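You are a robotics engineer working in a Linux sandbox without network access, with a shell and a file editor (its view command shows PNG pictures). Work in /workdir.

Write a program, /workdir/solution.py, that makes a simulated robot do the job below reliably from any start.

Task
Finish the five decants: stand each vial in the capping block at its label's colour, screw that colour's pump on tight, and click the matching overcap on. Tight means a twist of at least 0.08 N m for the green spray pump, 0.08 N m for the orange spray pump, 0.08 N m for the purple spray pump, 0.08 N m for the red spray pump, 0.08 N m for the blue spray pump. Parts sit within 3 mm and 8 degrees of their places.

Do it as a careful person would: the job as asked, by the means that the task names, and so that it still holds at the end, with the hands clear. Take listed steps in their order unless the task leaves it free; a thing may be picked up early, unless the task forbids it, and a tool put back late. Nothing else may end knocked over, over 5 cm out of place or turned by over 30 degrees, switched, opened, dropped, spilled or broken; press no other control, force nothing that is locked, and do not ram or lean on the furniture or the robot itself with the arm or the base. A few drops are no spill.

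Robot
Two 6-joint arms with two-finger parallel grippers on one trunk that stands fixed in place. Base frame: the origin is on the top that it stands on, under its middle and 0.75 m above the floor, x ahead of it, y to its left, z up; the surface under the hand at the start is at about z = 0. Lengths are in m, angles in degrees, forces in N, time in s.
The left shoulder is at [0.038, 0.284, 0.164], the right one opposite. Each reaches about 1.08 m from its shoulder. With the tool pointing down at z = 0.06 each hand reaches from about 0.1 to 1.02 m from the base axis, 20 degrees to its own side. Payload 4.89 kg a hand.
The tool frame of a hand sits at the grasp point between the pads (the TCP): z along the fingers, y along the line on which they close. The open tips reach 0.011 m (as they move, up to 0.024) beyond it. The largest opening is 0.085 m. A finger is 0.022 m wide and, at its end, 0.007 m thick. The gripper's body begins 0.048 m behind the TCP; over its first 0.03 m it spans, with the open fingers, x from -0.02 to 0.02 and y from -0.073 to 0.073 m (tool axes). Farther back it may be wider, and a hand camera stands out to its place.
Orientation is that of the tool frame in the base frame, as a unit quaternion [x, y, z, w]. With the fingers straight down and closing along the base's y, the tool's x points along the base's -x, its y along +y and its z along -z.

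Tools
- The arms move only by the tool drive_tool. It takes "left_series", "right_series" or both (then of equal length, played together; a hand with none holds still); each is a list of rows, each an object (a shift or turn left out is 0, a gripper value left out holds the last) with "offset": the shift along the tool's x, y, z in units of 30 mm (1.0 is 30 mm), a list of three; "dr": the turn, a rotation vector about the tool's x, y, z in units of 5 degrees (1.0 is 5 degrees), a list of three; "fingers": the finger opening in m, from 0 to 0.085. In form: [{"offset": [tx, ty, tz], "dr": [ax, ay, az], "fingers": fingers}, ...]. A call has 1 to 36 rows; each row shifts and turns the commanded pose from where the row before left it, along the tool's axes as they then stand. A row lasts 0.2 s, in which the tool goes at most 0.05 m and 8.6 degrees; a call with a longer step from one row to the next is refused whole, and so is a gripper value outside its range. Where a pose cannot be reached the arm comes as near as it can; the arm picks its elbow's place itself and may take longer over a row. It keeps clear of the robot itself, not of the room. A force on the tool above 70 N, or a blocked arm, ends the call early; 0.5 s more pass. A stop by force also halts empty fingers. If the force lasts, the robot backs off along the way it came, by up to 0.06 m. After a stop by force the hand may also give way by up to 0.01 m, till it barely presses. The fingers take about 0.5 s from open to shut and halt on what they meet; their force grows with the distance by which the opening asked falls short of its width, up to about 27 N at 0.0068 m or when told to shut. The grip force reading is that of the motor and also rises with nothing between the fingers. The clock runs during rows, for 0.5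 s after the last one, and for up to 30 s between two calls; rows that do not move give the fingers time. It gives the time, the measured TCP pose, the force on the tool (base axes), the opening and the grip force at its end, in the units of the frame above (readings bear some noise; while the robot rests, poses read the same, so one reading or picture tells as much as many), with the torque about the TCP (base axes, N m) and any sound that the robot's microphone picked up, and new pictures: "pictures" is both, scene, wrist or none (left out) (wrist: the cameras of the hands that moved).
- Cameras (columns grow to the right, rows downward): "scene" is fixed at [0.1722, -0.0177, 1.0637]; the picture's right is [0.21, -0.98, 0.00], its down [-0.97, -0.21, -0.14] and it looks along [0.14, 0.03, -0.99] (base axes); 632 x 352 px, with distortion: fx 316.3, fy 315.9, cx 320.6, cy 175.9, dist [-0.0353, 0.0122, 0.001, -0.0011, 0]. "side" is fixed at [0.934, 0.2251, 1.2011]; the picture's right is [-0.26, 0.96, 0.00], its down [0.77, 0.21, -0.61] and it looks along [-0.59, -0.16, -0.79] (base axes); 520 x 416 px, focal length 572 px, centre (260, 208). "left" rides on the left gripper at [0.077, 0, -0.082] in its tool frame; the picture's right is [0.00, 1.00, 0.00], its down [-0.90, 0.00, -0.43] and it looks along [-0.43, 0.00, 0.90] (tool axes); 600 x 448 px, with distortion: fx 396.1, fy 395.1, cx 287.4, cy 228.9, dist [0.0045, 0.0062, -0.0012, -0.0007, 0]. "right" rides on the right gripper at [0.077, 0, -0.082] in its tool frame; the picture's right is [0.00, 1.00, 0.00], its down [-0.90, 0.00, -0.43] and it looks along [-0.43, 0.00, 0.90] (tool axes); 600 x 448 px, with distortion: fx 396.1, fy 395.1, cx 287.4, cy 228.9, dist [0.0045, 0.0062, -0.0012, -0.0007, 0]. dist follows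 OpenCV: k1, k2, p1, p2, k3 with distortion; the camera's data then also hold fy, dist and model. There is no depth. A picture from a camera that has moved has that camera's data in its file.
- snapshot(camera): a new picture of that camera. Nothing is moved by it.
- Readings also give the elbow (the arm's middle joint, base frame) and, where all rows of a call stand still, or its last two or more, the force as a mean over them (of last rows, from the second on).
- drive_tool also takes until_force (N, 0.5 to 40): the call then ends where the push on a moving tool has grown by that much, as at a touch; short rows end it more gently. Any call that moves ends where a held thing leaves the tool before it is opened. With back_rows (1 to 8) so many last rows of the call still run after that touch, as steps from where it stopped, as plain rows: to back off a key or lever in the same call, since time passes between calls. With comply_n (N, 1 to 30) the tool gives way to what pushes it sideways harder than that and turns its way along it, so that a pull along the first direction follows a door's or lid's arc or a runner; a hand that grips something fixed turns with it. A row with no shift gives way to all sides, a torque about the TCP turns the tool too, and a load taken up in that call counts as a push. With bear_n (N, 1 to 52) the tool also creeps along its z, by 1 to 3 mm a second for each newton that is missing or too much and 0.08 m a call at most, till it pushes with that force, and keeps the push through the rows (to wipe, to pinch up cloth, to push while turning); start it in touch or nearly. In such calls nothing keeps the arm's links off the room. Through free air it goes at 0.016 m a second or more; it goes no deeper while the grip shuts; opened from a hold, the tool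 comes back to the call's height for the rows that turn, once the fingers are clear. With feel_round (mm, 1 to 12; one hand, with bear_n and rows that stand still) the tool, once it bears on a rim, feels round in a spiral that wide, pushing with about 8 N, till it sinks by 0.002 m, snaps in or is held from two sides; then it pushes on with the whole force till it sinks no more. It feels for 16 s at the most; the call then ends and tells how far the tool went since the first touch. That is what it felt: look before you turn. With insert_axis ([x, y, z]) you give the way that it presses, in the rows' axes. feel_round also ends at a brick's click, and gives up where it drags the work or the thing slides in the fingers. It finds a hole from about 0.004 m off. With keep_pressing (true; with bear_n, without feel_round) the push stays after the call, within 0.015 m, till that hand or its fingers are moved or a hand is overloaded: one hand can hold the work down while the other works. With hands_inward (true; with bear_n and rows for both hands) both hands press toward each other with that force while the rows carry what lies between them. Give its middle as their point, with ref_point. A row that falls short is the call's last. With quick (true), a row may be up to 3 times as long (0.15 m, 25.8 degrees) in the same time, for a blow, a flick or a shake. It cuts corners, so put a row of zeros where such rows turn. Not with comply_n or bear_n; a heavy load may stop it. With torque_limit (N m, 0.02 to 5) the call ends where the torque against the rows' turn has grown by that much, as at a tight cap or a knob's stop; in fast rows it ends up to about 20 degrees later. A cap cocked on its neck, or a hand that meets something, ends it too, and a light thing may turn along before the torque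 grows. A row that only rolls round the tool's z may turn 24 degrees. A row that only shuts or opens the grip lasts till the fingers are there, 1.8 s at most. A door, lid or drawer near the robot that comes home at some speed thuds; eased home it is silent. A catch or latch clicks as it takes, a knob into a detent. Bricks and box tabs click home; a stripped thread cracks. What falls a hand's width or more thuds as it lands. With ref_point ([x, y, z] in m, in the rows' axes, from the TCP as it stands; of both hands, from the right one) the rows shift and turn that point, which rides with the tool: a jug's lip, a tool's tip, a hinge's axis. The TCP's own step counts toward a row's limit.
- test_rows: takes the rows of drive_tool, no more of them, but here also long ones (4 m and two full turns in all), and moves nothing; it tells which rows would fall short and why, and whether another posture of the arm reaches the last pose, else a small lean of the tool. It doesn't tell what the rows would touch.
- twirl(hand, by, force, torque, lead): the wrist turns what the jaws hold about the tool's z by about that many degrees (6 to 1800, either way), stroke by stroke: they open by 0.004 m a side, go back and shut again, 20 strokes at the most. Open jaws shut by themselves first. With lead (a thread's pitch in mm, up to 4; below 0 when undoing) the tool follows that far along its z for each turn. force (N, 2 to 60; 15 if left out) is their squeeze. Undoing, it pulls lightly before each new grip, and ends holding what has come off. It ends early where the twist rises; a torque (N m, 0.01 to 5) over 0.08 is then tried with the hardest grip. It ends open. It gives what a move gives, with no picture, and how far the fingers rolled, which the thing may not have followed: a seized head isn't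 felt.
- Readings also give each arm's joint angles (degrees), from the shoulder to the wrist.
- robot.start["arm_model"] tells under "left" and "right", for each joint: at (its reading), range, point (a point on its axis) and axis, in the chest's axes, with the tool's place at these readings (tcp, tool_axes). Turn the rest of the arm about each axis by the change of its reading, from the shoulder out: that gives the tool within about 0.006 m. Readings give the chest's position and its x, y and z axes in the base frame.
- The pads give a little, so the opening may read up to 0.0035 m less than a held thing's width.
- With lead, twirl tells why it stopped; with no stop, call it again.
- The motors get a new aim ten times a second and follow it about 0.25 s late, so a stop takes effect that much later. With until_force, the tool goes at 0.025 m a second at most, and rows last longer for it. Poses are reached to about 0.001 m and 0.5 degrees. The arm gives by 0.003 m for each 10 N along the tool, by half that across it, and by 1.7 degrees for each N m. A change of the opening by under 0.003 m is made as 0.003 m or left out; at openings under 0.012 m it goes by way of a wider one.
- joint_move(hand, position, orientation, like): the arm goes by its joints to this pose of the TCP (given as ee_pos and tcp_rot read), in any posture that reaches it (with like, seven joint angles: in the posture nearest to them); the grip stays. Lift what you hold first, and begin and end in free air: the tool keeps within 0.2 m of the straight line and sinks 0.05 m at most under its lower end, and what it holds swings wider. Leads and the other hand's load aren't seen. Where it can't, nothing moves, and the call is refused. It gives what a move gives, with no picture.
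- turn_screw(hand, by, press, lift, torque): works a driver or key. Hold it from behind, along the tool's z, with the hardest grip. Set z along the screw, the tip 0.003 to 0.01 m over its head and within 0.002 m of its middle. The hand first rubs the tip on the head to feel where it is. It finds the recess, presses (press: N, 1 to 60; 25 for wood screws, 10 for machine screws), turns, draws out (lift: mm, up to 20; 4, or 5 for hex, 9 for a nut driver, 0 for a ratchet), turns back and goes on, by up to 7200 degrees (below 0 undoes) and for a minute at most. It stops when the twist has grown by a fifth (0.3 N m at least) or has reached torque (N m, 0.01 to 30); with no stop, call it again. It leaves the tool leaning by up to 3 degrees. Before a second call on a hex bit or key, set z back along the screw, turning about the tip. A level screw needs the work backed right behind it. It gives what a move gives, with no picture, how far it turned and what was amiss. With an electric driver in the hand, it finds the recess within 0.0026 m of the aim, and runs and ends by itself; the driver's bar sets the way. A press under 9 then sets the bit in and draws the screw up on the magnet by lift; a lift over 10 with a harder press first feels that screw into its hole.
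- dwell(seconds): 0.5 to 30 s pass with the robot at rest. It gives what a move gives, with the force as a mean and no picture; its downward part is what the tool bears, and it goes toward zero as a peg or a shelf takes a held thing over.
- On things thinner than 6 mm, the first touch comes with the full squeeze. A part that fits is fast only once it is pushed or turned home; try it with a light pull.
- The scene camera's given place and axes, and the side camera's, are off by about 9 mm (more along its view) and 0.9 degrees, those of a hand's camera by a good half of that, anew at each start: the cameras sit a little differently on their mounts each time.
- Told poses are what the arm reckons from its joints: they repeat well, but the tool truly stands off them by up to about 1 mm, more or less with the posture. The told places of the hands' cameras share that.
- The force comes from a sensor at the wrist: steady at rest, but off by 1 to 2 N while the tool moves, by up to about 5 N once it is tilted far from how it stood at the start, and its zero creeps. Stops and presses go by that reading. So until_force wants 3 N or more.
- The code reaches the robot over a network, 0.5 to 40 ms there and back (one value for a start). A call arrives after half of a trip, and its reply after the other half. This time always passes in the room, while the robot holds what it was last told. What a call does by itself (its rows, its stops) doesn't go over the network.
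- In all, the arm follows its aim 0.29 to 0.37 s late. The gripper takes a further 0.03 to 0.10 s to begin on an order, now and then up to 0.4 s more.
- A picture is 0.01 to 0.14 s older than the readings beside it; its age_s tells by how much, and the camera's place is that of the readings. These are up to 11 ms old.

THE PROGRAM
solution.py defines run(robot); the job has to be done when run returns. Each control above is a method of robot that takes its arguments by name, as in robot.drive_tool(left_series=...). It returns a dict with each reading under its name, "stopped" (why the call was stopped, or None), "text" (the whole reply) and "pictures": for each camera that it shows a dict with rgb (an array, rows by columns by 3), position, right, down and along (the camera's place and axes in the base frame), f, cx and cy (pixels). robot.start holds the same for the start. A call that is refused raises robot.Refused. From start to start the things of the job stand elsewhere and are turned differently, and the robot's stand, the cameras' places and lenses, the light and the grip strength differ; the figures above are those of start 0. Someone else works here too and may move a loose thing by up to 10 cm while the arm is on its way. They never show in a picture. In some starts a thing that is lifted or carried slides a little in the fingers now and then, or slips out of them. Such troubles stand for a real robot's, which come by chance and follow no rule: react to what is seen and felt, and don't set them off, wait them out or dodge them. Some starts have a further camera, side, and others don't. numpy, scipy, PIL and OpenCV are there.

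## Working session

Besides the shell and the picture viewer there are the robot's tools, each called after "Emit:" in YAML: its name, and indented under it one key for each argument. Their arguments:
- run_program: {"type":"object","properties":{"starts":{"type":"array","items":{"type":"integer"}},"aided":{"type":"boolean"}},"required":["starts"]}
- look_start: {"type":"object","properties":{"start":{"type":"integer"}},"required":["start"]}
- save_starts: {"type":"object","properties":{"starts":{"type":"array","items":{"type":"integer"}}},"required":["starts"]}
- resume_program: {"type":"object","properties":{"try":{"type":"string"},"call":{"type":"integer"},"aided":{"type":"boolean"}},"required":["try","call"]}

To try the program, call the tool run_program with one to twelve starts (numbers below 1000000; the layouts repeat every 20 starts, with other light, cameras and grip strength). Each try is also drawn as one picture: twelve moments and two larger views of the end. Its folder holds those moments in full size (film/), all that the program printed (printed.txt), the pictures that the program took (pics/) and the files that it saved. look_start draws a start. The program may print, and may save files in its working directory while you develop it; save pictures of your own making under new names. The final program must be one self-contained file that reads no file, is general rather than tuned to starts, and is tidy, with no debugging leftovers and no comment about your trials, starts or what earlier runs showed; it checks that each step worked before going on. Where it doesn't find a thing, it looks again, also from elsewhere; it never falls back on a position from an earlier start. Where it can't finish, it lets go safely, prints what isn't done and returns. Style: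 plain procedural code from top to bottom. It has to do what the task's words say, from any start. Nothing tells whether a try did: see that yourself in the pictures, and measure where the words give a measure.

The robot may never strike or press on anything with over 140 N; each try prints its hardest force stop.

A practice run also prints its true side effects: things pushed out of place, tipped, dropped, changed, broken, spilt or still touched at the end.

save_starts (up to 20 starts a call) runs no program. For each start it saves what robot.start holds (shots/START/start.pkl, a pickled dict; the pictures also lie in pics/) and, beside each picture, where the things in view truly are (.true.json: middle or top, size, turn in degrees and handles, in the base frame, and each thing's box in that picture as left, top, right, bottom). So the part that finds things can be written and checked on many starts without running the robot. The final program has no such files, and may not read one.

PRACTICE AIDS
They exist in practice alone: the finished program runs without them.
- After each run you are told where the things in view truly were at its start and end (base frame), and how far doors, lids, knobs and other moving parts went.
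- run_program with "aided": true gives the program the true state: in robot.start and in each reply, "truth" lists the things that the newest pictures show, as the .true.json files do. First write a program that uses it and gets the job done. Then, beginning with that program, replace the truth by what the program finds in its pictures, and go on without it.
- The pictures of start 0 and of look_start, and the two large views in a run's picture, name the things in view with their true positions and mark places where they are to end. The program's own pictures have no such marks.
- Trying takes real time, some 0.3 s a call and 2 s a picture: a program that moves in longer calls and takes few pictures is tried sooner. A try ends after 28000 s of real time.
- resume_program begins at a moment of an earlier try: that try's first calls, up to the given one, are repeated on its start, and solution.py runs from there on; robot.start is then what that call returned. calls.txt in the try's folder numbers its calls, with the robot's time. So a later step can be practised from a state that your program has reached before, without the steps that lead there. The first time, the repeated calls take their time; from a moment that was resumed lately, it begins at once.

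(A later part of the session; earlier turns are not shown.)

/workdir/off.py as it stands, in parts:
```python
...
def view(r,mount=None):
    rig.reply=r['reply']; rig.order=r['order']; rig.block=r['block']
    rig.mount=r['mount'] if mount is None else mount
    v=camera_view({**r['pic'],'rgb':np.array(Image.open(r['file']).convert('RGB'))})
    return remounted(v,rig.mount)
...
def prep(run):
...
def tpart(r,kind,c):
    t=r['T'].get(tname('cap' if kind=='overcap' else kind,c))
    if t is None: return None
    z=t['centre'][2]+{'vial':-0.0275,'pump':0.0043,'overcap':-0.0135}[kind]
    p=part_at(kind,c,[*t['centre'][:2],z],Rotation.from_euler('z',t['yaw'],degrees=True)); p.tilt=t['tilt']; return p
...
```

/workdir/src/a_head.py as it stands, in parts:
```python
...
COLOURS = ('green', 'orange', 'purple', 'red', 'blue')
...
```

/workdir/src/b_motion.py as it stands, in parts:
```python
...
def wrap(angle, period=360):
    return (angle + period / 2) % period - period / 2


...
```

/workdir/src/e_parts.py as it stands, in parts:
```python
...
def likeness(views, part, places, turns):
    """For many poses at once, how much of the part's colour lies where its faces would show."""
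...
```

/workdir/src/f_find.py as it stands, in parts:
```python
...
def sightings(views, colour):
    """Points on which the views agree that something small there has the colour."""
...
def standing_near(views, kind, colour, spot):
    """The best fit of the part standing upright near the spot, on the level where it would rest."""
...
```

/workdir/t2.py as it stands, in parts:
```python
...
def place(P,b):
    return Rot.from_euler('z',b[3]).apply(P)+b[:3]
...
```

Emit:
run_program:
  starts: [6,14,17,19,4,10]
  aided: true

```text
start 6: the program ran to its end; ended at 54 s after 69 calls; force stops 0; side effects: none; picture: runs/017_start6/film.png
truly, at the start (base frame, m): capping block middle [0.204, 0.115, 0.016], turned 66.0 degrees; citrus decant vial middle [0.281, 0.393, 0.034], turned -100.0 degrees; amber decant vial middle [0.219, 0.322, 0.034], turned -100.0 degrees; violet decant vial middle [0.262, 0.287, 0.034], turned -100.0 degrees; cedar decant vial middle [0.271, 0.34, 0.034], turned -100.0 degrees; marine decant vial middle [0.229, 0.375, 0.034], turned -100.0 degrees; green spray pump middle [0.284, -0.11, 0.036], turned -90.0 degrees; green overcap middle [0.235, -0.147, 0.034], turned -90.0 degrees; orange spray pump middle [0.285, -0.184, 0.036], turned -90.0 degrees; orange overcap middle [0.234, -0.036, 0.034], turned -90.0 degrees; purple spray pump middle [0.284, -0.036, 0.036], turned -90.0 degrees; purple overcap middle [0.235, -0.184, 0.034], turned -90.0 degrees; red spray pump middle [0.285, -0.147, 0.036], turned -90.0 degrees; red overcap middle [0.234, -0.073, 0.034], turned -90.0 degrees; blue spray pump middle [0.284, -0.073, 0.036], turned -90.0 degrees; blue overcap middle [0.234, -0.11, 0.034], turned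 -90.0 degrees
truly, at the end (base frame, m): capping block middle [0.204, 0.115, 0.016], turned 66.0 degrees; citrus decant vial middle [0.281, 0.393, 0.034], turned -100.0 degrees; amber decant vial middle [0.219, 0.322, 0.034], turned -100.0 degrees; violet decant vial middle [0.262, 0.287, 0.034], turned -100.0 degrees; cedar decant vial middle [0.271, 0.34, 0.034], turned -100.0 degrees; marine decant vial middle [0.229, 0.375, 0.034], turned -100.0 degrees; green spray pump middle [0.284, -0.11, 0.036], turned -90.0 degrees; green overcap middle [0.235, -0.147, 0.034], turned -90.0 degrees; orange spray pump middle [0.285, -0.184, 0.036], turned -90.0 degrees; orange overcap middle [0.234, -0.036, 0.034], turned -90.0 degrees; purple spray pump middle [0.284, -0.036, 0.036], turned -90.0 degrees; purple overcap middle [0.235, -0.184, 0.034], turned -90.0 degrees; red spray pump middle [0.285, -0.147, 0.036], turned -90.0 degrees; red overcap middle [0.234, -0.073, 0.034], turned -90.0 degrees; blue spray pump middle [0.284, -0.073, 0.036], turned -90.0 degrees; blue overcap middle [0.234, -0.11, 0.034], turned -90.0 degrees

start 14: the program ran to its end; ended at 52 s after 69 calls; force stops 0; side effects: none; picture: runs/017_start14/film.png
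truly, at the start (base frame, m): capping block middle [0.185, 0.183, 0.016], turned -67.0 degrees; citrus decant vial middle [0.291, 0.464, 0.034], turned -97.0 degrees; amber decant vial middle [0.234, 0.39, 0.034], turned -97.0 degrees; violet decant vial middle [0.278, 0.357, 0.034], turned -97.0 degrees; cedar decant vial middle [0.285, 0.411, 0.034], turned -97.0 degrees; marine decant vial middle [0.24, 0.443, 0.034], turned -97.0 degrees; green spray pump middle [0.294, -0.04, 0.036], turned -85.0 degrees; green overcap middle [0.248, -0.082, 0.034], turned -85.0 degrees; orange spray pump middle [0.301, -0.114, 0.036], turned -85.0 degrees; orange overcap middle [0.238, 0.029, 0.034], turned -85.0 degrees; purple spray pump middle [0.287, 0.033, 0.036], turned -85.0 degrees; purple overcap middle [0.251, -0.119, 0.034], turned -85.0 degrees; red spray pump middle [0.298, -0.077, 0.036], turned -85.0 degrees; red overcap middle [0.241, -0.008, 0.034], turned -85.0 degrees; blue spray pump middle [0.291, -0.004, 0.036], turned -85.0 degrees; blue overcap middle [0.245, -0.045, 0.034], turned -85.0 degrees
truly, at the end (base frame, m): capping block middle [0.185, 0.183, 0.016], turned -67.0 degrees; citrus decant vial middle [0.291, 0.464, 0.034], turned -97.0 degrees; amber decant vial middle [0.234, 0.39, 0.034], turned -97.0 degrees; violet decant vial middle [0.278, 0.357, 0.034], turned -97.0 degrees; cedar decant vial middle [0.285, 0.411, 0.034], turned -97.0 degrees; marine decant vial middle [0.24, 0.443, 0.034], turned -97.0 degrees; green spray pump middle [0.294, -0.04, 0.036], turned -85.0 degrees; green overcap middle [0.248, -0.082, 0.034], turned -85.0 degrees; orange spray pump middle [0.301, -0.114, 0.036], turned -85.0 degrees; orange overcap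 middle [0.238, 0.029, 0.034], turned -85.0 degrees; purple spray pump middle [0.287, 0.033, 0.036], turned -85.0 degrees; purple overcap middle [0.251, -0.119, 0.034], turned -85.0 degrees; red spray pump middle [0.298, -0.077, 0.036], turned -85.0 degrees; red overcap middle [0.241, -0.008, 0.034], turned -85.0 degrees; blue spray pump middle [0.291, -0.004, 0.036], turned -85.0 degrees; blue overcap middle [0.245, -0.045, 0.034], turned -85.0 degrees

start 17: the program ran to its end; ended at 56 s after 69 calls; force stops 0; side effects: none; picture: runs/017_start17/film.png
truly, at the start (base frame, m): capping block middle [0.208, 0.072, 0.016], turned -73.0 degrees; citrus decant vial middle [0.317, 0.354, 0.034], turned -93.0 degrees; amber decant vial middle [0.196, 0.267, 0.028], turned -80.0 degrees; violet decant vial middle [0.311, 0.247, 0.034], turned -93.0 degrees; cedar decant vial middle [0.314, 0.3, 0.034], turned -93.0 degrees; marine decant vial middle [0.267, 0.33, 0.034], turned -93.0 degrees; green spray pump middle [0.242, -0.154, 0.036], turned -90.0 degrees; green overcap middle [0.192, -0.191, 0.034], turned -90.0 degrees; orange spray pump middle [0.242, -0.228, 0.036], turned -90.0 degrees; orange overcap middle [0.192, -0.08, 0.034], turned -90.0 degrees; purple spray pump middle [0.242, -0.08, 0.036], turned -90.0 degrees; purple overcap middle [0.192, -0.228, 0.034], turned -90.0 degrees; red spray pump middle [0.242, -0.191, 0.036], turned -90.0 degrees; red overcap middle [0.192, -0.117, 0.034], turned -90.0 degrees; blue spray pump middle [0.242, -0.117, 0.036], turned -90.0 degrees; blue overcap middle [0.192, -0.154, 0.034], turned -90.0 degrees
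truly, at the end (base frame, m): capping block middle [0.208, 0.072, 0.016], turned -73.0 degrees; citrus decant vial middle [0.317, 0.354, 0.034], turned -93.0 degrees; amber decant vial middle [0.196, 0.267, 0.028], turned -80.0 degrees; violet decant vial middle [0.311, 0.247, 0.034], turned -93.0 degrees; cedar decant vial middle [0.314, 0.3, 0.034], turned -93.0 degrees; marine decant vial middle [0.267, 0.33, 0.034], turned -93.0 degrees; green spray pump middle [0.242, -0.154, 0.036], turned -90.0 degrees; green overcap middle [0.192, -0.191, 0.034], turned -90.0 degrees; orange spray pump middle [0.242, -0.228, 0.036], turned -90.0 degrees; orange overcap middle [0.192, -0.08, 0.034], turned -90.0 degrees; purple spray pump middle [0.242, -0.08, 0.036], turned -90.0 degrees; purple overcap middle [0.192, -0.228, 0.034], turned -90.0 degrees; red spray pump middle [0.242, -0.191, 0.036], turned -90.0 degrees; red overcap middle [0.192, -0.117, 0.034], turned -90.0 degrees; blue spray pump middle [0.242, -0.117, 0.036], turned -90.0 degrees; blue overcap middle [0.192, -0.154, 0.034], turned -90.0 degrees

start 19: the program ran to its end; ended at 63 s after 75 calls; force stops 0; side effects: none; picture: runs/017_start19/film.png
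truly, at the start (base frame, m): capping block middle [0.216, 0.038, 0.016], turned -180.0 degrees; citrus decant vial middle [0.277, 0.248, 0.034], turned -123.0 degrees; amber decant vial middle [0.193, 0.207, 0.034], turned -123.0 degrees; violet decant vial middle [0.218, 0.158, 0.034], turned -123.0 degrees; cedar decant vial middle [0.248, 0.203, 0.034], turned -123.0 degrees; marine decant vial middle [0.222, 0.252, 0.034], turned -123.0 degrees; green spray pump middle [0.313, -0.111, 0.036], turned -80.0 degrees; green overcap middle [0.269, -0.155, 0.034], turned -80.0 degrees; orange spray pump middle [0.325, -0.184, 0.036], turned -80.0 degrees; orange overcap middle [0.251, -0.046, 0.034], turned -80.0 degrees; purple spray pump middle [0.3, -0.038, 0.036], turned -80.0 degrees; purple overcap middle [0.275, -0.192, 0.034], turned -80.0 degrees; red spray pump middle [0.319, -0.147, 0.036], turned -80.0 degrees; red overcap middle [0.257, -0.082, 0.034], turned -80.0 degrees; blue spray pump middle [0.306, -0.074, 0.036], turned -80.0 degrees; blue overcap middle [0.263, -0.119, 0.034], turned -80.0 degrees
truly, at the end (base frame, m): capping block middle [0.216, 0.038, 0.016], turned -180.0 degrees; citrus decant vial middle [0.277, 0.248, 0.034], turned -123.0 degrees; amber decant vial middle [0.193, 0.207, 0.034], turned -123.0 degrees; violet decant vial middle [0.218, 0.158, 0.034], turned -123.0 degrees; cedar decant vial middle [0.248, 0.203, 0.034], turned -123.0 degrees; marine decant vial middle [0.222, 0.252, 0.034], turned -123.0 degrees; green spray pump middle [0.313, -0.111, 0.036], turned -80.0 degrees; green overcap middle [0.269, -0.155, 0.034], turned -80.0 degrees; orange spray pump middle [0.325, -0.184, 0.036], turned -80.0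 degrees; orange overcap middle [0.251, -0.046, 0.034], turned -80.0 degrees; purple spray pump middle [0.3, -0.038, 0.036], turned -80.0 degrees; purple overcap middle [0.275, -0.192, 0.034], turned -80.0 degrees; red spray pump middle [0.319, -0.147, 0.036], turned -80.0 degrees; red overcap middle [0.257, -0.082, 0.034], turned -80.0 degrees; blue spray pump middle [0.306, -0.074, 0.036], turned -80.0 degrees; blue overcap middle [0.263, -0.119, 0.034], turned -80.0 degrees

start 4: the program ran to its end; ended at 56 s after 69 calls; force stops 0; side effects: none; picture: runs/017_start4/film.png
truly, at the start (base frame, m): capping block middle [0.202, 0.043, 0.016], turned -148.0 degrees; citrus decant vial middle [0.309, 0.393, 0.028], turned -170.0 degrees; amber decant vial middle [0.197, 0.267, 0.034], turned -96.0 degrees; violet decant vial middle [0.242, 0.235, 0.034], turned -96.0 degrees; cedar decant vial middle [0.248, 0.289, 0.034], turned -96.0 degrees; marine decant vial middle [0.203, 0.321, 0.034], turned -96.0 degrees; green spray pump middle [0.259, -0.159, 0.036], turned -92.0 degrees; green overcap middle [0.208, -0.195, 0.034], turned -92.0 degrees; orange spray pump middle [0.256, -0.233, 0.036], turned -92.0 degrees; orange overcap middle [0.211, -0.084, 0.034], turned -92.0 degrees; purple spray pump middle [0.261, -0.085, 0.036], turned -92.0 degrees; purple overcap middle [0.206, -0.232, 0.034], turned -92.0 degrees; red spray pump middle [0.258, -0.196, 0.036], turned -92.0 degrees; red overcap middle [0.21, -0.121, 0.034], turned -92.0 degrees; blue spray pump middle [0.26, -0.122, 0.036], turned -92.0 degrees; blue overcap middle [0.209, -0.158, 0.034], turned -92.0 degrees
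truly, at the end (base frame, m): capping block middle [0.202, 0.043, 0.016], turned -148.0 degrees; citrus decant vial middle [0.309, 0.393, 0.028], turned -170.0 degrees; amber decant vial middle [0.197, 0.267, 0.034], turned -96.0 degrees; violet decant vial middle [0.242, 0.235, 0.034], turned -96.0 degrees; cedar decant vial middle [0.248, 0.289, 0.034], turned -96.0 degrees; marine decant vial middle [0.203, 0.321, 0.034], turned -96.0 degrees; green spray pump middle [0.259, -0.159, 0.036], turned -92.0 degrees; green overcap middle [0.208, -0.195, 0.034], turned -92.0 degrees; orange spray pump middle [0.256, -0.233, 0.036], turned -92.0 degrees; orange overcap middle [0.211, -0.084, 0.034], turned -92.0 degrees; purple spray pump middle [0.261, -0.085, 0.036], turned -92.0 degrees; purple overcap middle [0.206, -0.232, 0.034], turned -92.0 degrees; red spray pump middle [0.258, -0.196, 0.036], turned -92.0 degrees; red overcap middle [0.21, -0.121, 0.034], turned -92.0 degrees; blue spray pump middle [0.26, -0.122, 0.036], turned -92.0 degrees; blue overcap middle [0.209, -0.158, 0.034], turned -92.0 degrees

start 10: the program ran to its end; ended at 56 s after 69 calls; force stops 0; side effects: none; picture: runs/017_start10/film.png
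truly, at the start (base frame, m): capping block middle [0.247, 0.015, 0.016], turned -127.0 degrees; citrus decant vial middle [0.219, 0.313, 0.034], turned -72.0 degrees; amber decant vial middle [0.198, 0.221, 0.034], turned -72.0 degrees; violet decant vial middle [0.252, 0.21, 0.034], turned -72.0 degrees; cedar decant vial middle [0.235, 0.261, 0.034], turned -72.0 degrees; marine decant vial middle [0.181, 0.272, 0.034], turned -72.0 degrees; green spray pump middle [0.259, -0.214, 0.036], turned -92.0 degrees; green overcap middle [0.207, -0.249, 0.034], turned -92.0 degrees; orange spray pump middle [0.256, -0.288, 0.036], turned -92.0 degrees; orange overcap middle [0.211, -0.138, 0.034], turned -92.0 degrees; purple spray pump middle [0.261, -0.14, 0.036], turned -92.0 degrees; purple overcap middle [0.206, -0.286, 0.034], turned -92.0 degrees; red spray pump middle [0.257, -0.251, 0.036], turned -92.0 degrees; red overcap middle [0.21, -0.175, 0.034], turned -92.0 degrees; blue spray pump middle [0.26, -0.177, 0.036], turned -92.0 degrees; blue overcap middle [0.209, -0.212, 0.034], turned -92.0 degrees
truly, at the end (base frame, m): capping block middle [0.247, 0.015, 0.016], turned -127.0 degrees; citrus decant vial middle [0.219, 0.313, 0.034], turned -72.0 degrees; amber decant vial middle [0.198, 0.221, 0.034], turned -72.0 degrees; violet decant vial middle [0.252, 0.21, 0.034], turned -72.0 degrees; cedar decant vial middle [0.235, 0.261, 0.034], turned -72.0 degrees; marine decant vial middle [0.181, 0.272, 0.034], turned -72.0 degrees; green spray pump middle [0.259, -0.214, 0.036], turned -92.0 degrees; green overcap middle [0.207, -0.249, 0.034], turned -92.0 degrees; orange spray pump middle [0.256, -0.288, 0.036], turned -92.0 degrees; orange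 overcap middle [0.211, -0.138, 0.034], turned -92.0 degrees; purple spray pump middle [0.261, -0.14, 0.036], turned -92.0 degrees; purple overcap middle [0.206, -0.286, 0.034], turned -92.0 degrees; red spray pump middle [0.257, -0.251, 0.036], turned -92.0 degrees; red overcap middle [0.21, -0.175, 0.034], turned -92.0 degrees; blue spray pump middle [0.26, -0.177, 0.036], turned -92.0 degrees; blue overcap middle [0.209, -0.212, 0.034], turned -92.0 degrees
```

```bash
cd /workdir && python off.py 4 0.95 60,20,520,330 17.6:survey_-32 17.14:survey_-32 17.17:survey_-32 17.10:survey_-32; cp v/a.png v/b.png
cat > t12.py <<'E'
from off import *
import time
sel=eval(sys.argv[1])
for run in sys.argv[2:]:
    R=prep(run); Rs=[r for r in R if any(r['tag']=='survey %d %d'%s for s in sel)]; vs=[view(r) for r in Rs]; kind='vial'
    line=[]
    for c in COLOURS:
        t=[tpart(r,kind,c) for r in R]; t=[x for x in t if x][0]
        out=[]
        for s in sightings(vs,c):
            p=standing_near(vs,kind,c,s); L=likeness(vs,p,p.place[None],Rotation.concatenate([p.turn]))[0]
            e=(p.place-t.place)*1e3
            out.append((p.support,L,np.linalg.norm(e),f"s{p.support:.2f} L{L:.2f}"+(f" dz{(p.free-p.place[2])*1e3:.0f} e{np.linalg.norm(e):.0f} y{wrap((p.turn*t.turn.inv()).as_rotvec(degrees=True)[2],90):.0f}" if np.linalg.norm(e)<15 else ' X')))
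        out.sort(reverse=True)
        false=[o for o in out if o[2]>3]
        line.append(f"{c[:1]}: {out[0][3] if out else None} / {false[0][3] if false else ''}")
    print(run,len(vs),' | '.join(line))
E
python t12.py "[(-32,315),(-32,270),(-32,225)]" 17.6 17.14 17.17 17.19 17.4 17.10
```

```text
17.6 3 g: s0.76 L0.86 dz0 e1 y-1 / s0.08 L-0.89 X | o: s0.90 L0.47 dz0 e1 y-0 / s0.07 L-0.33 X | p: s0.71 L0.85 dz0 e1 y-1 /  | r: s0.79 L0.71 dz0 e1 y-1 / s0.21 L-0.27 X | b: s0.88 L0.77 dz0 e1 y-0 / s0.35 L0.10 X
17.14 3 g: s0.66 L0.71 dz0 e1 y0 / s0.45 L-0.43 X | o: s0.91 L0.52 dz0 e1 y0 / s0.19 L-0.28 X | p: s0.73 L0.93 dz0 e1 y1 / s0.16 L-0.07 X | r: s0.81 L0.65 dz0 e1 y0 / s0.10 L0.23 X | b: s0.67 L0.71 dz1 e0 y1 / 
17.17 3 g: s0.85 L0.85 dz-0 e1 y-1 / s0.32 L-0.81 X | o: s0.93 L0.46 dz-0 e1 y1 /  | p: s0.74 L0.67 dz-0 e1 y-1 /  | r: s0.85 L0.60 dz-0 e1 y-0 / s0.35 L-0.55 X | b: s0.79 L0.89 dz-0 e1 y-1 / 
17.19 3 g: s0.71 L0.65 dz0 e0 y-0 / s0.25 L0.16 dz-2 e9 y-6 | o: s0.98 L0.22 dz3 e1 y-0 /  | p: None /  | r: s0.74 L0.42 dz-0 e1 y-1 / s0.48 L0.18 dz-5 e9 y-2 | b: s0.83 L0.55 dz0 e1 y-1 / 
17.4 3 g: s0.78 L0.97 dz0 e1 y-1 / s0.35 L-0.77 X | o: s0.94 L0.46 dz-0 e1 y-1 / s0.46 L-0.33 X | p: s0.67 L0.72 dz0 e1 y-1 /  | r: s0.79 L0.68 dz0 e1 y-0 / s0.25 L0.03 X | b: s0.72 L0.81 dz0 e1 y-0 / 
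17.10 3 g: s0.69 L0.84 dz0 e2 y0 /  | o: s0.80 L0.16 dz-2 e9 y-1 / s0.80 L0.16 dz-2 e9 y-1 | p: s0.55 L0.46 dz0 e1 y1 /  | r: s0.76 L0.68 dz-0 e1 y-0 / s0.15 L-0.12 X | b: s0.84 L0.61 dz-0 e1 y0 / 
```

View /workdir/v/b.png

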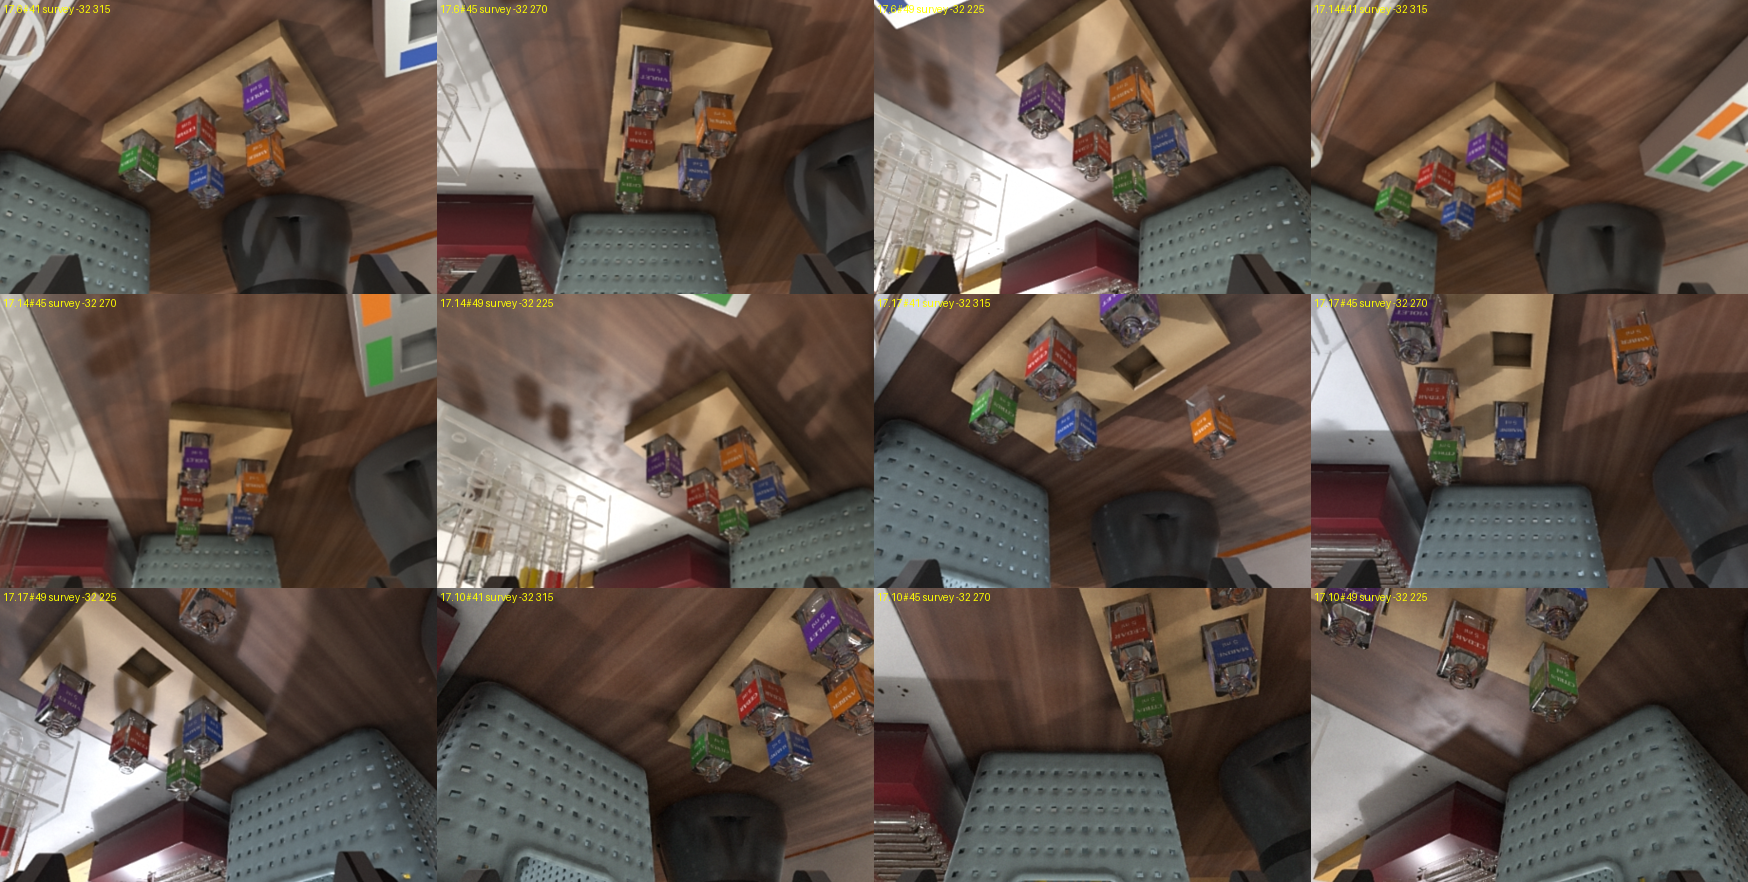

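```bash
cd /workdir && grep -E "until_force|feel_round" runs/013_start3/log.txt | cut -c1-260 | head -24; grep -E "real time" runs/013_start*/log.txt runs/017_start6/log.txt; grep -B1 -A6 "torque_limit" runs/01[0-6]*/log.txt | cut -c1-220 | head -30
```

```text
#67 59s drive {'until_force': 8} [331.8,363.1,61.9] yaw=266.2 z=[1.0,14.8] F=[-0.5,0.1,1.0] Tz=0.0 w=36.4  
#79 69s drive {'until_force': 5} [243.0,176.6,67.9] yaw=262.9 z=[1.9,14.7] F=[-0.2,0.3,1.8] Tz=0.03 w=20.6 stopped in row 12 (right hand): the force on the tool changed by as much as was asked; the commanded pose now lies on the row's line,as far along as the 
#92 78s drive {'until_force': 8} [277.8,284.9,61.5] yaw=266.0 z=[1.0,14.9] F=[-0.6,0.3,0.4] Tz=0.01 w=36.4  
#104 86s drive {'until_force': 5} [237.0,133.6,81.9] yaw=263.1 z=[1.8,14.4] F=[-1.1,-0.2,1.3] Tz=-0.02 w=20.6 stopped in row 8 (right hand): the force on the tool changed by as much as was asked; the commanded pose now lies on the row's line,as far along as th
#117 95s drive {'until_force': 8} [324.0,254.2,62.4] yaw=265.9 z=[1.3,14.8] F=[-0.6,0.2,1.0] Tz=0.0 w=36.0  
#129 103s drive {'until_force': 5} [232.3,90.3,87.4] yaw=262.6 z=[1.9,14.5] F=[-0.9,-2.4,-0.5] Tz=-0.01 w=20.6 stopped in row 6 (right hand): the force on the tool changed by as much as was asked; the commanded pose now lies on the row's line,as far along as t
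#142 113s drive {'until_force': 8} [328.0,309.0,62.0] yaw=265.8 z=[1.2,14.8] F=[-0.6,0.3,0.9] Tz=0.0 w=36.4  
#154 122s drive {'until_force': 5} [227.3,47.9,87.0] yaw=263.1 z=[1.9,15.0] F=[-0.4,-0.6,0.2] Tz=0.01 w=21.3 stopped in row 6 (right hand): the force on the tool changed by as much as was asked; the commanded pose now lies on the row's line,as far along as the
#167 131s drive {'until_force': 8} [197.9,294.7,56.3] yaw=243.1 z=[6.8,13.2] F=[-0.9,0.5,0.2] Tz=-0.01 w=36.4  
#179 141s drive {'until_force': 5} [222.0,6.4,68.5] yaw=262.9 z=[1.8,14.8] F=[-0.4,0.3,1.0] Tz=0.02 w=20.6 stopped in row 11 (right hand): the force on the tool changed by as much as was asked; the commanded pose now lies on the row's line,as far along as the 
#192 151s drive {'until_force': 8} [279.7,-139.2,67.4] yaw=179.8 z=[-0.0,-0.1] F=[0.2,0.4,0.8] Tz=0.01 w=28.3  
#204 162s drive {'until_force': 3} [242.8,176.0,94.2] yaw=260.0 z=[0.1,-0.2] F=[-0.5,0.2,2.1] Tz=0.01 w=12.9 stopped in row 12 (right hand): the force on the tool changed by as much as was asked; the commanded pose now lies on the row's line,as far along as th
#206 179s drive {'bear_n': 6,'feel_round': 3} [244.0,175.6,88.1] yaw=258.8 z=[-0.4,-0.3] F=[-3.7,2.4,7.2] Tz=0.03 w=12.9  ['the right tool went since the first touch: [0.0012,-0.0005,-0.0059]']
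#222 223s drive {'until_force': 8} [299.9,-210.9,67.1] yaw=179.9 z=[-0.1,0.2] F=[-0.3,0.4,0.6] Tz=0.02 w=28.3  
#234 233s drive {'until_force': 3} [237.7,133.4,88.8] yaw=260.0 z=[0.3,-0.0] F=[0.1,0.3,1.8] Tz=0.01 w=12.9 stopped in row 14 (right hand): the force on the tool changed by as much as was asked; the commanded pose now lies on the row's line,as far along as the
#249 278s drive {'until_force': 8} [259.0,-67.9,67.1] yaw=180.0 z=[0.1,-0.1] F=[0.2,0.4,0.4] Tz=0.01 w=28.0  
#261 289s drive {'until_force': 3} [232.7,90.5,93.6] yaw=260.0 z=[0.1,-0.2] F=[-0.2,0.2,0.3] Tz=0.0 w=12.9 stopped in row 13 (right hand): the force on the tool changed by as much as was asked; the commanded pose now lies on the row's line,as far along as the 
#263 306s drive {'bear_n': 6,'feel_round': 3} [231.3,91.9,87.9] yaw=259.9 z=[0.3,-0.5] F=[4.7,-3.4,5.9] Tz=-0.02 w=12.9  ['the right tool went since the first touch: [-0.0014,0.0012,-0.0007]']
#279 342s drive {'until_force': 8} [290.2,-174.9,66.6] yaw=180.2 z=[-0.1,0.1] F=[-0.6,-0.4,0.2] Tz=0.01 w=28.0  
#291 353s drive {'until_force': 3} [227.5,48.4,88.4] yaw=260.0 z=[0.2,-0.1] F=[-0.2,0.6,1.1] Tz=0.01 w=12.9 stopped in row 14 (right hand): the force on the tool changed by as much as was asked; the commanded pose now lies on the row's line,as far along as the
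#306 388s drive {'until_force': 8} [269.0,-104.0,66.9] yaw=180.1 z=[0.1,0.1] F=[-0.1,0.0,0.4] Tz=0.01 w=28.0  
#318 399s drive {'until_force': 3} [222.2,5.8,88.6] yaw=260.0 z=[0.2,-0.0] F=[-0.3,-0.2,1.2] Tz=0.02 w=12.9 stopped in row 14 (right hand): the force on the tool changed by as much as was asked; the commanded pose now lies on the row's line,as far along as the
#333 435s drive {'until_force': 8} [242.3,-188.6,53.6] yaw=180.1 z=[0.1,-0.2] F=[-0.4,0.3,0.3] Tz=0.02 w=30.1  
#345 445s drive {'until_force': 4} [243.0,176.7,104.1] yaw=200.3 z=[-0.3,0.2] F=[-0.4,0.0,0.6] Tz=0.01 w=15.7 stopped in row 11 (right hand): the force on the tool changed by as much as was asked; the commanded pose now lies on the row's line,as far along as t
runs/013_start2/log.txt:   >> real time 130 cpu 3
runs/013_start3/log.txt:   >> real time 688 cpu 7
runs/013_start5/log.txt:   >> real time 840 cpu 8
runs/013_start6/log.txt:   >> real time 64 cpu 3
runs/017_start6/log.txt:   >> real time 45 cpu 3
runs/015_start3/log.txt-      T blue overcap [232, -153, 34] -74.0 0 
runs/015_start3/log.txt:#1 182s drive {'bear_n': 3,'torque_limit': 0.05} [243.8,175.1,87.6] yaw=148.0 z=[-0.4,0.2] F=[-1.8,3.0,3.3] Tz=0.01 w=12.9  
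runs/015_start3/log.txt-#2 184s drive  [243.7,175.2,87.6] yaw=148.0 z=[-0.5,0.3] F=[0.0,0.2,0.4] Tz=0.0 w=21.3  
runs/015_start3/log.txt-#3 187s drive  [245.0,174.0,86.5] yaw=258.7 z=[0.5,-0.4] F=[-0.3,0.7,-0.4] Tz=0.0 w=21.3  
runs/015_start3/log.txt-#4 pic 
runs/015_start3/log.txt-      T green spray pump [244, 176, 57] -106.0 0 rel[-1.0, 2.0, -29.5]
runs/015_start3/log.txt-#5 188s drive  [244.8,174.0,86.6] yaw=258.7 z=[0.3,-0.4] F=[-0.9,0.5,0.2] Tz=0.03 w=13.6  
runs/015_start3/log.txt:#6 192s drive {'bear_n': 3,'torque_limit': 0.05} [243.8,175.2,85.8] yaw=146.9 z=[-0.5,0.0] F=[-2.2,-0.2,3.5] Tz=0.03 w=13.3  
runs/015_start3/log.txt-#7 194s drive  [243.7,175.2,85.8] yaw=146.9 z=[-0.6,0.1] F=[0.3,0.1,0.2] Tz=0.02 w=21.3  
runs/015_start3/log.txt-#8 197s drive  [244.6,175.2,85.0] yaw=259.0 z=[0.1,-0.2] F=[0.1,0.2,0.2] Tz=0.02 w=21.3  
runs/015_start3/log.txt-#9 pic 
runs/015_start3/log.txt-      T green spray pump [243, 176, 57] 140.0 0 rel[-1.6, 0.8, -28.0]
runs/015_start3/log.txt-#10 198s drive  [244.6,175.2,85.0] yaw=259.0 z=[0.1,-0.2] F=[-0.1,0.4,0.5] Tz=0.02 w=13.6  
runs/015_start3/log.txt:#11 202s drive {'bear_n': 3,'torque_limit': 0.05} [243.9,175.0,84.2] yaw=146.6 z=[-0.6,0.3] F=[-2.7,2.0,1.3] Tz=0.04 w=13.3  
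runs/015_start3/log.txt-#12 203s drive  [244.4,174.8,83.9] yaw=146.6 z=[-0.2,-0.2] F=[-0.2,0.4,0.3] Tz=0.0 w=21.3  
runs/015_start3/log.txt-#13 207s drive  [244.7,174.7,83.9] yaw=258.8 z=[0.3,-0.4] F=[0.0,-0.2,0.4] Tz=0.01 w=21.3  
runs/015_start3/log.txt-#14 pic 
runs/015_start3/log.txt-      T green spray pump [243, 176, 56] 29.0 0 rel[-1.7, 1.3, -27.9]
runs/015_start3/log.txt-#15 208s drive  [244.3,174.7,84.2] yaw=258.8 z=[0.3,-0.4] F=[-2.4,0.3,1.1] Tz=-0.01 w=13.3  
runs/015_start3/log.txt-#16 209s drive  [244.0,174.5,84.2] yaw=256.2 z=[0.1,-0.3] F=[-2.1,1.2,0.3] Tz=0.05 w=13.3  
```

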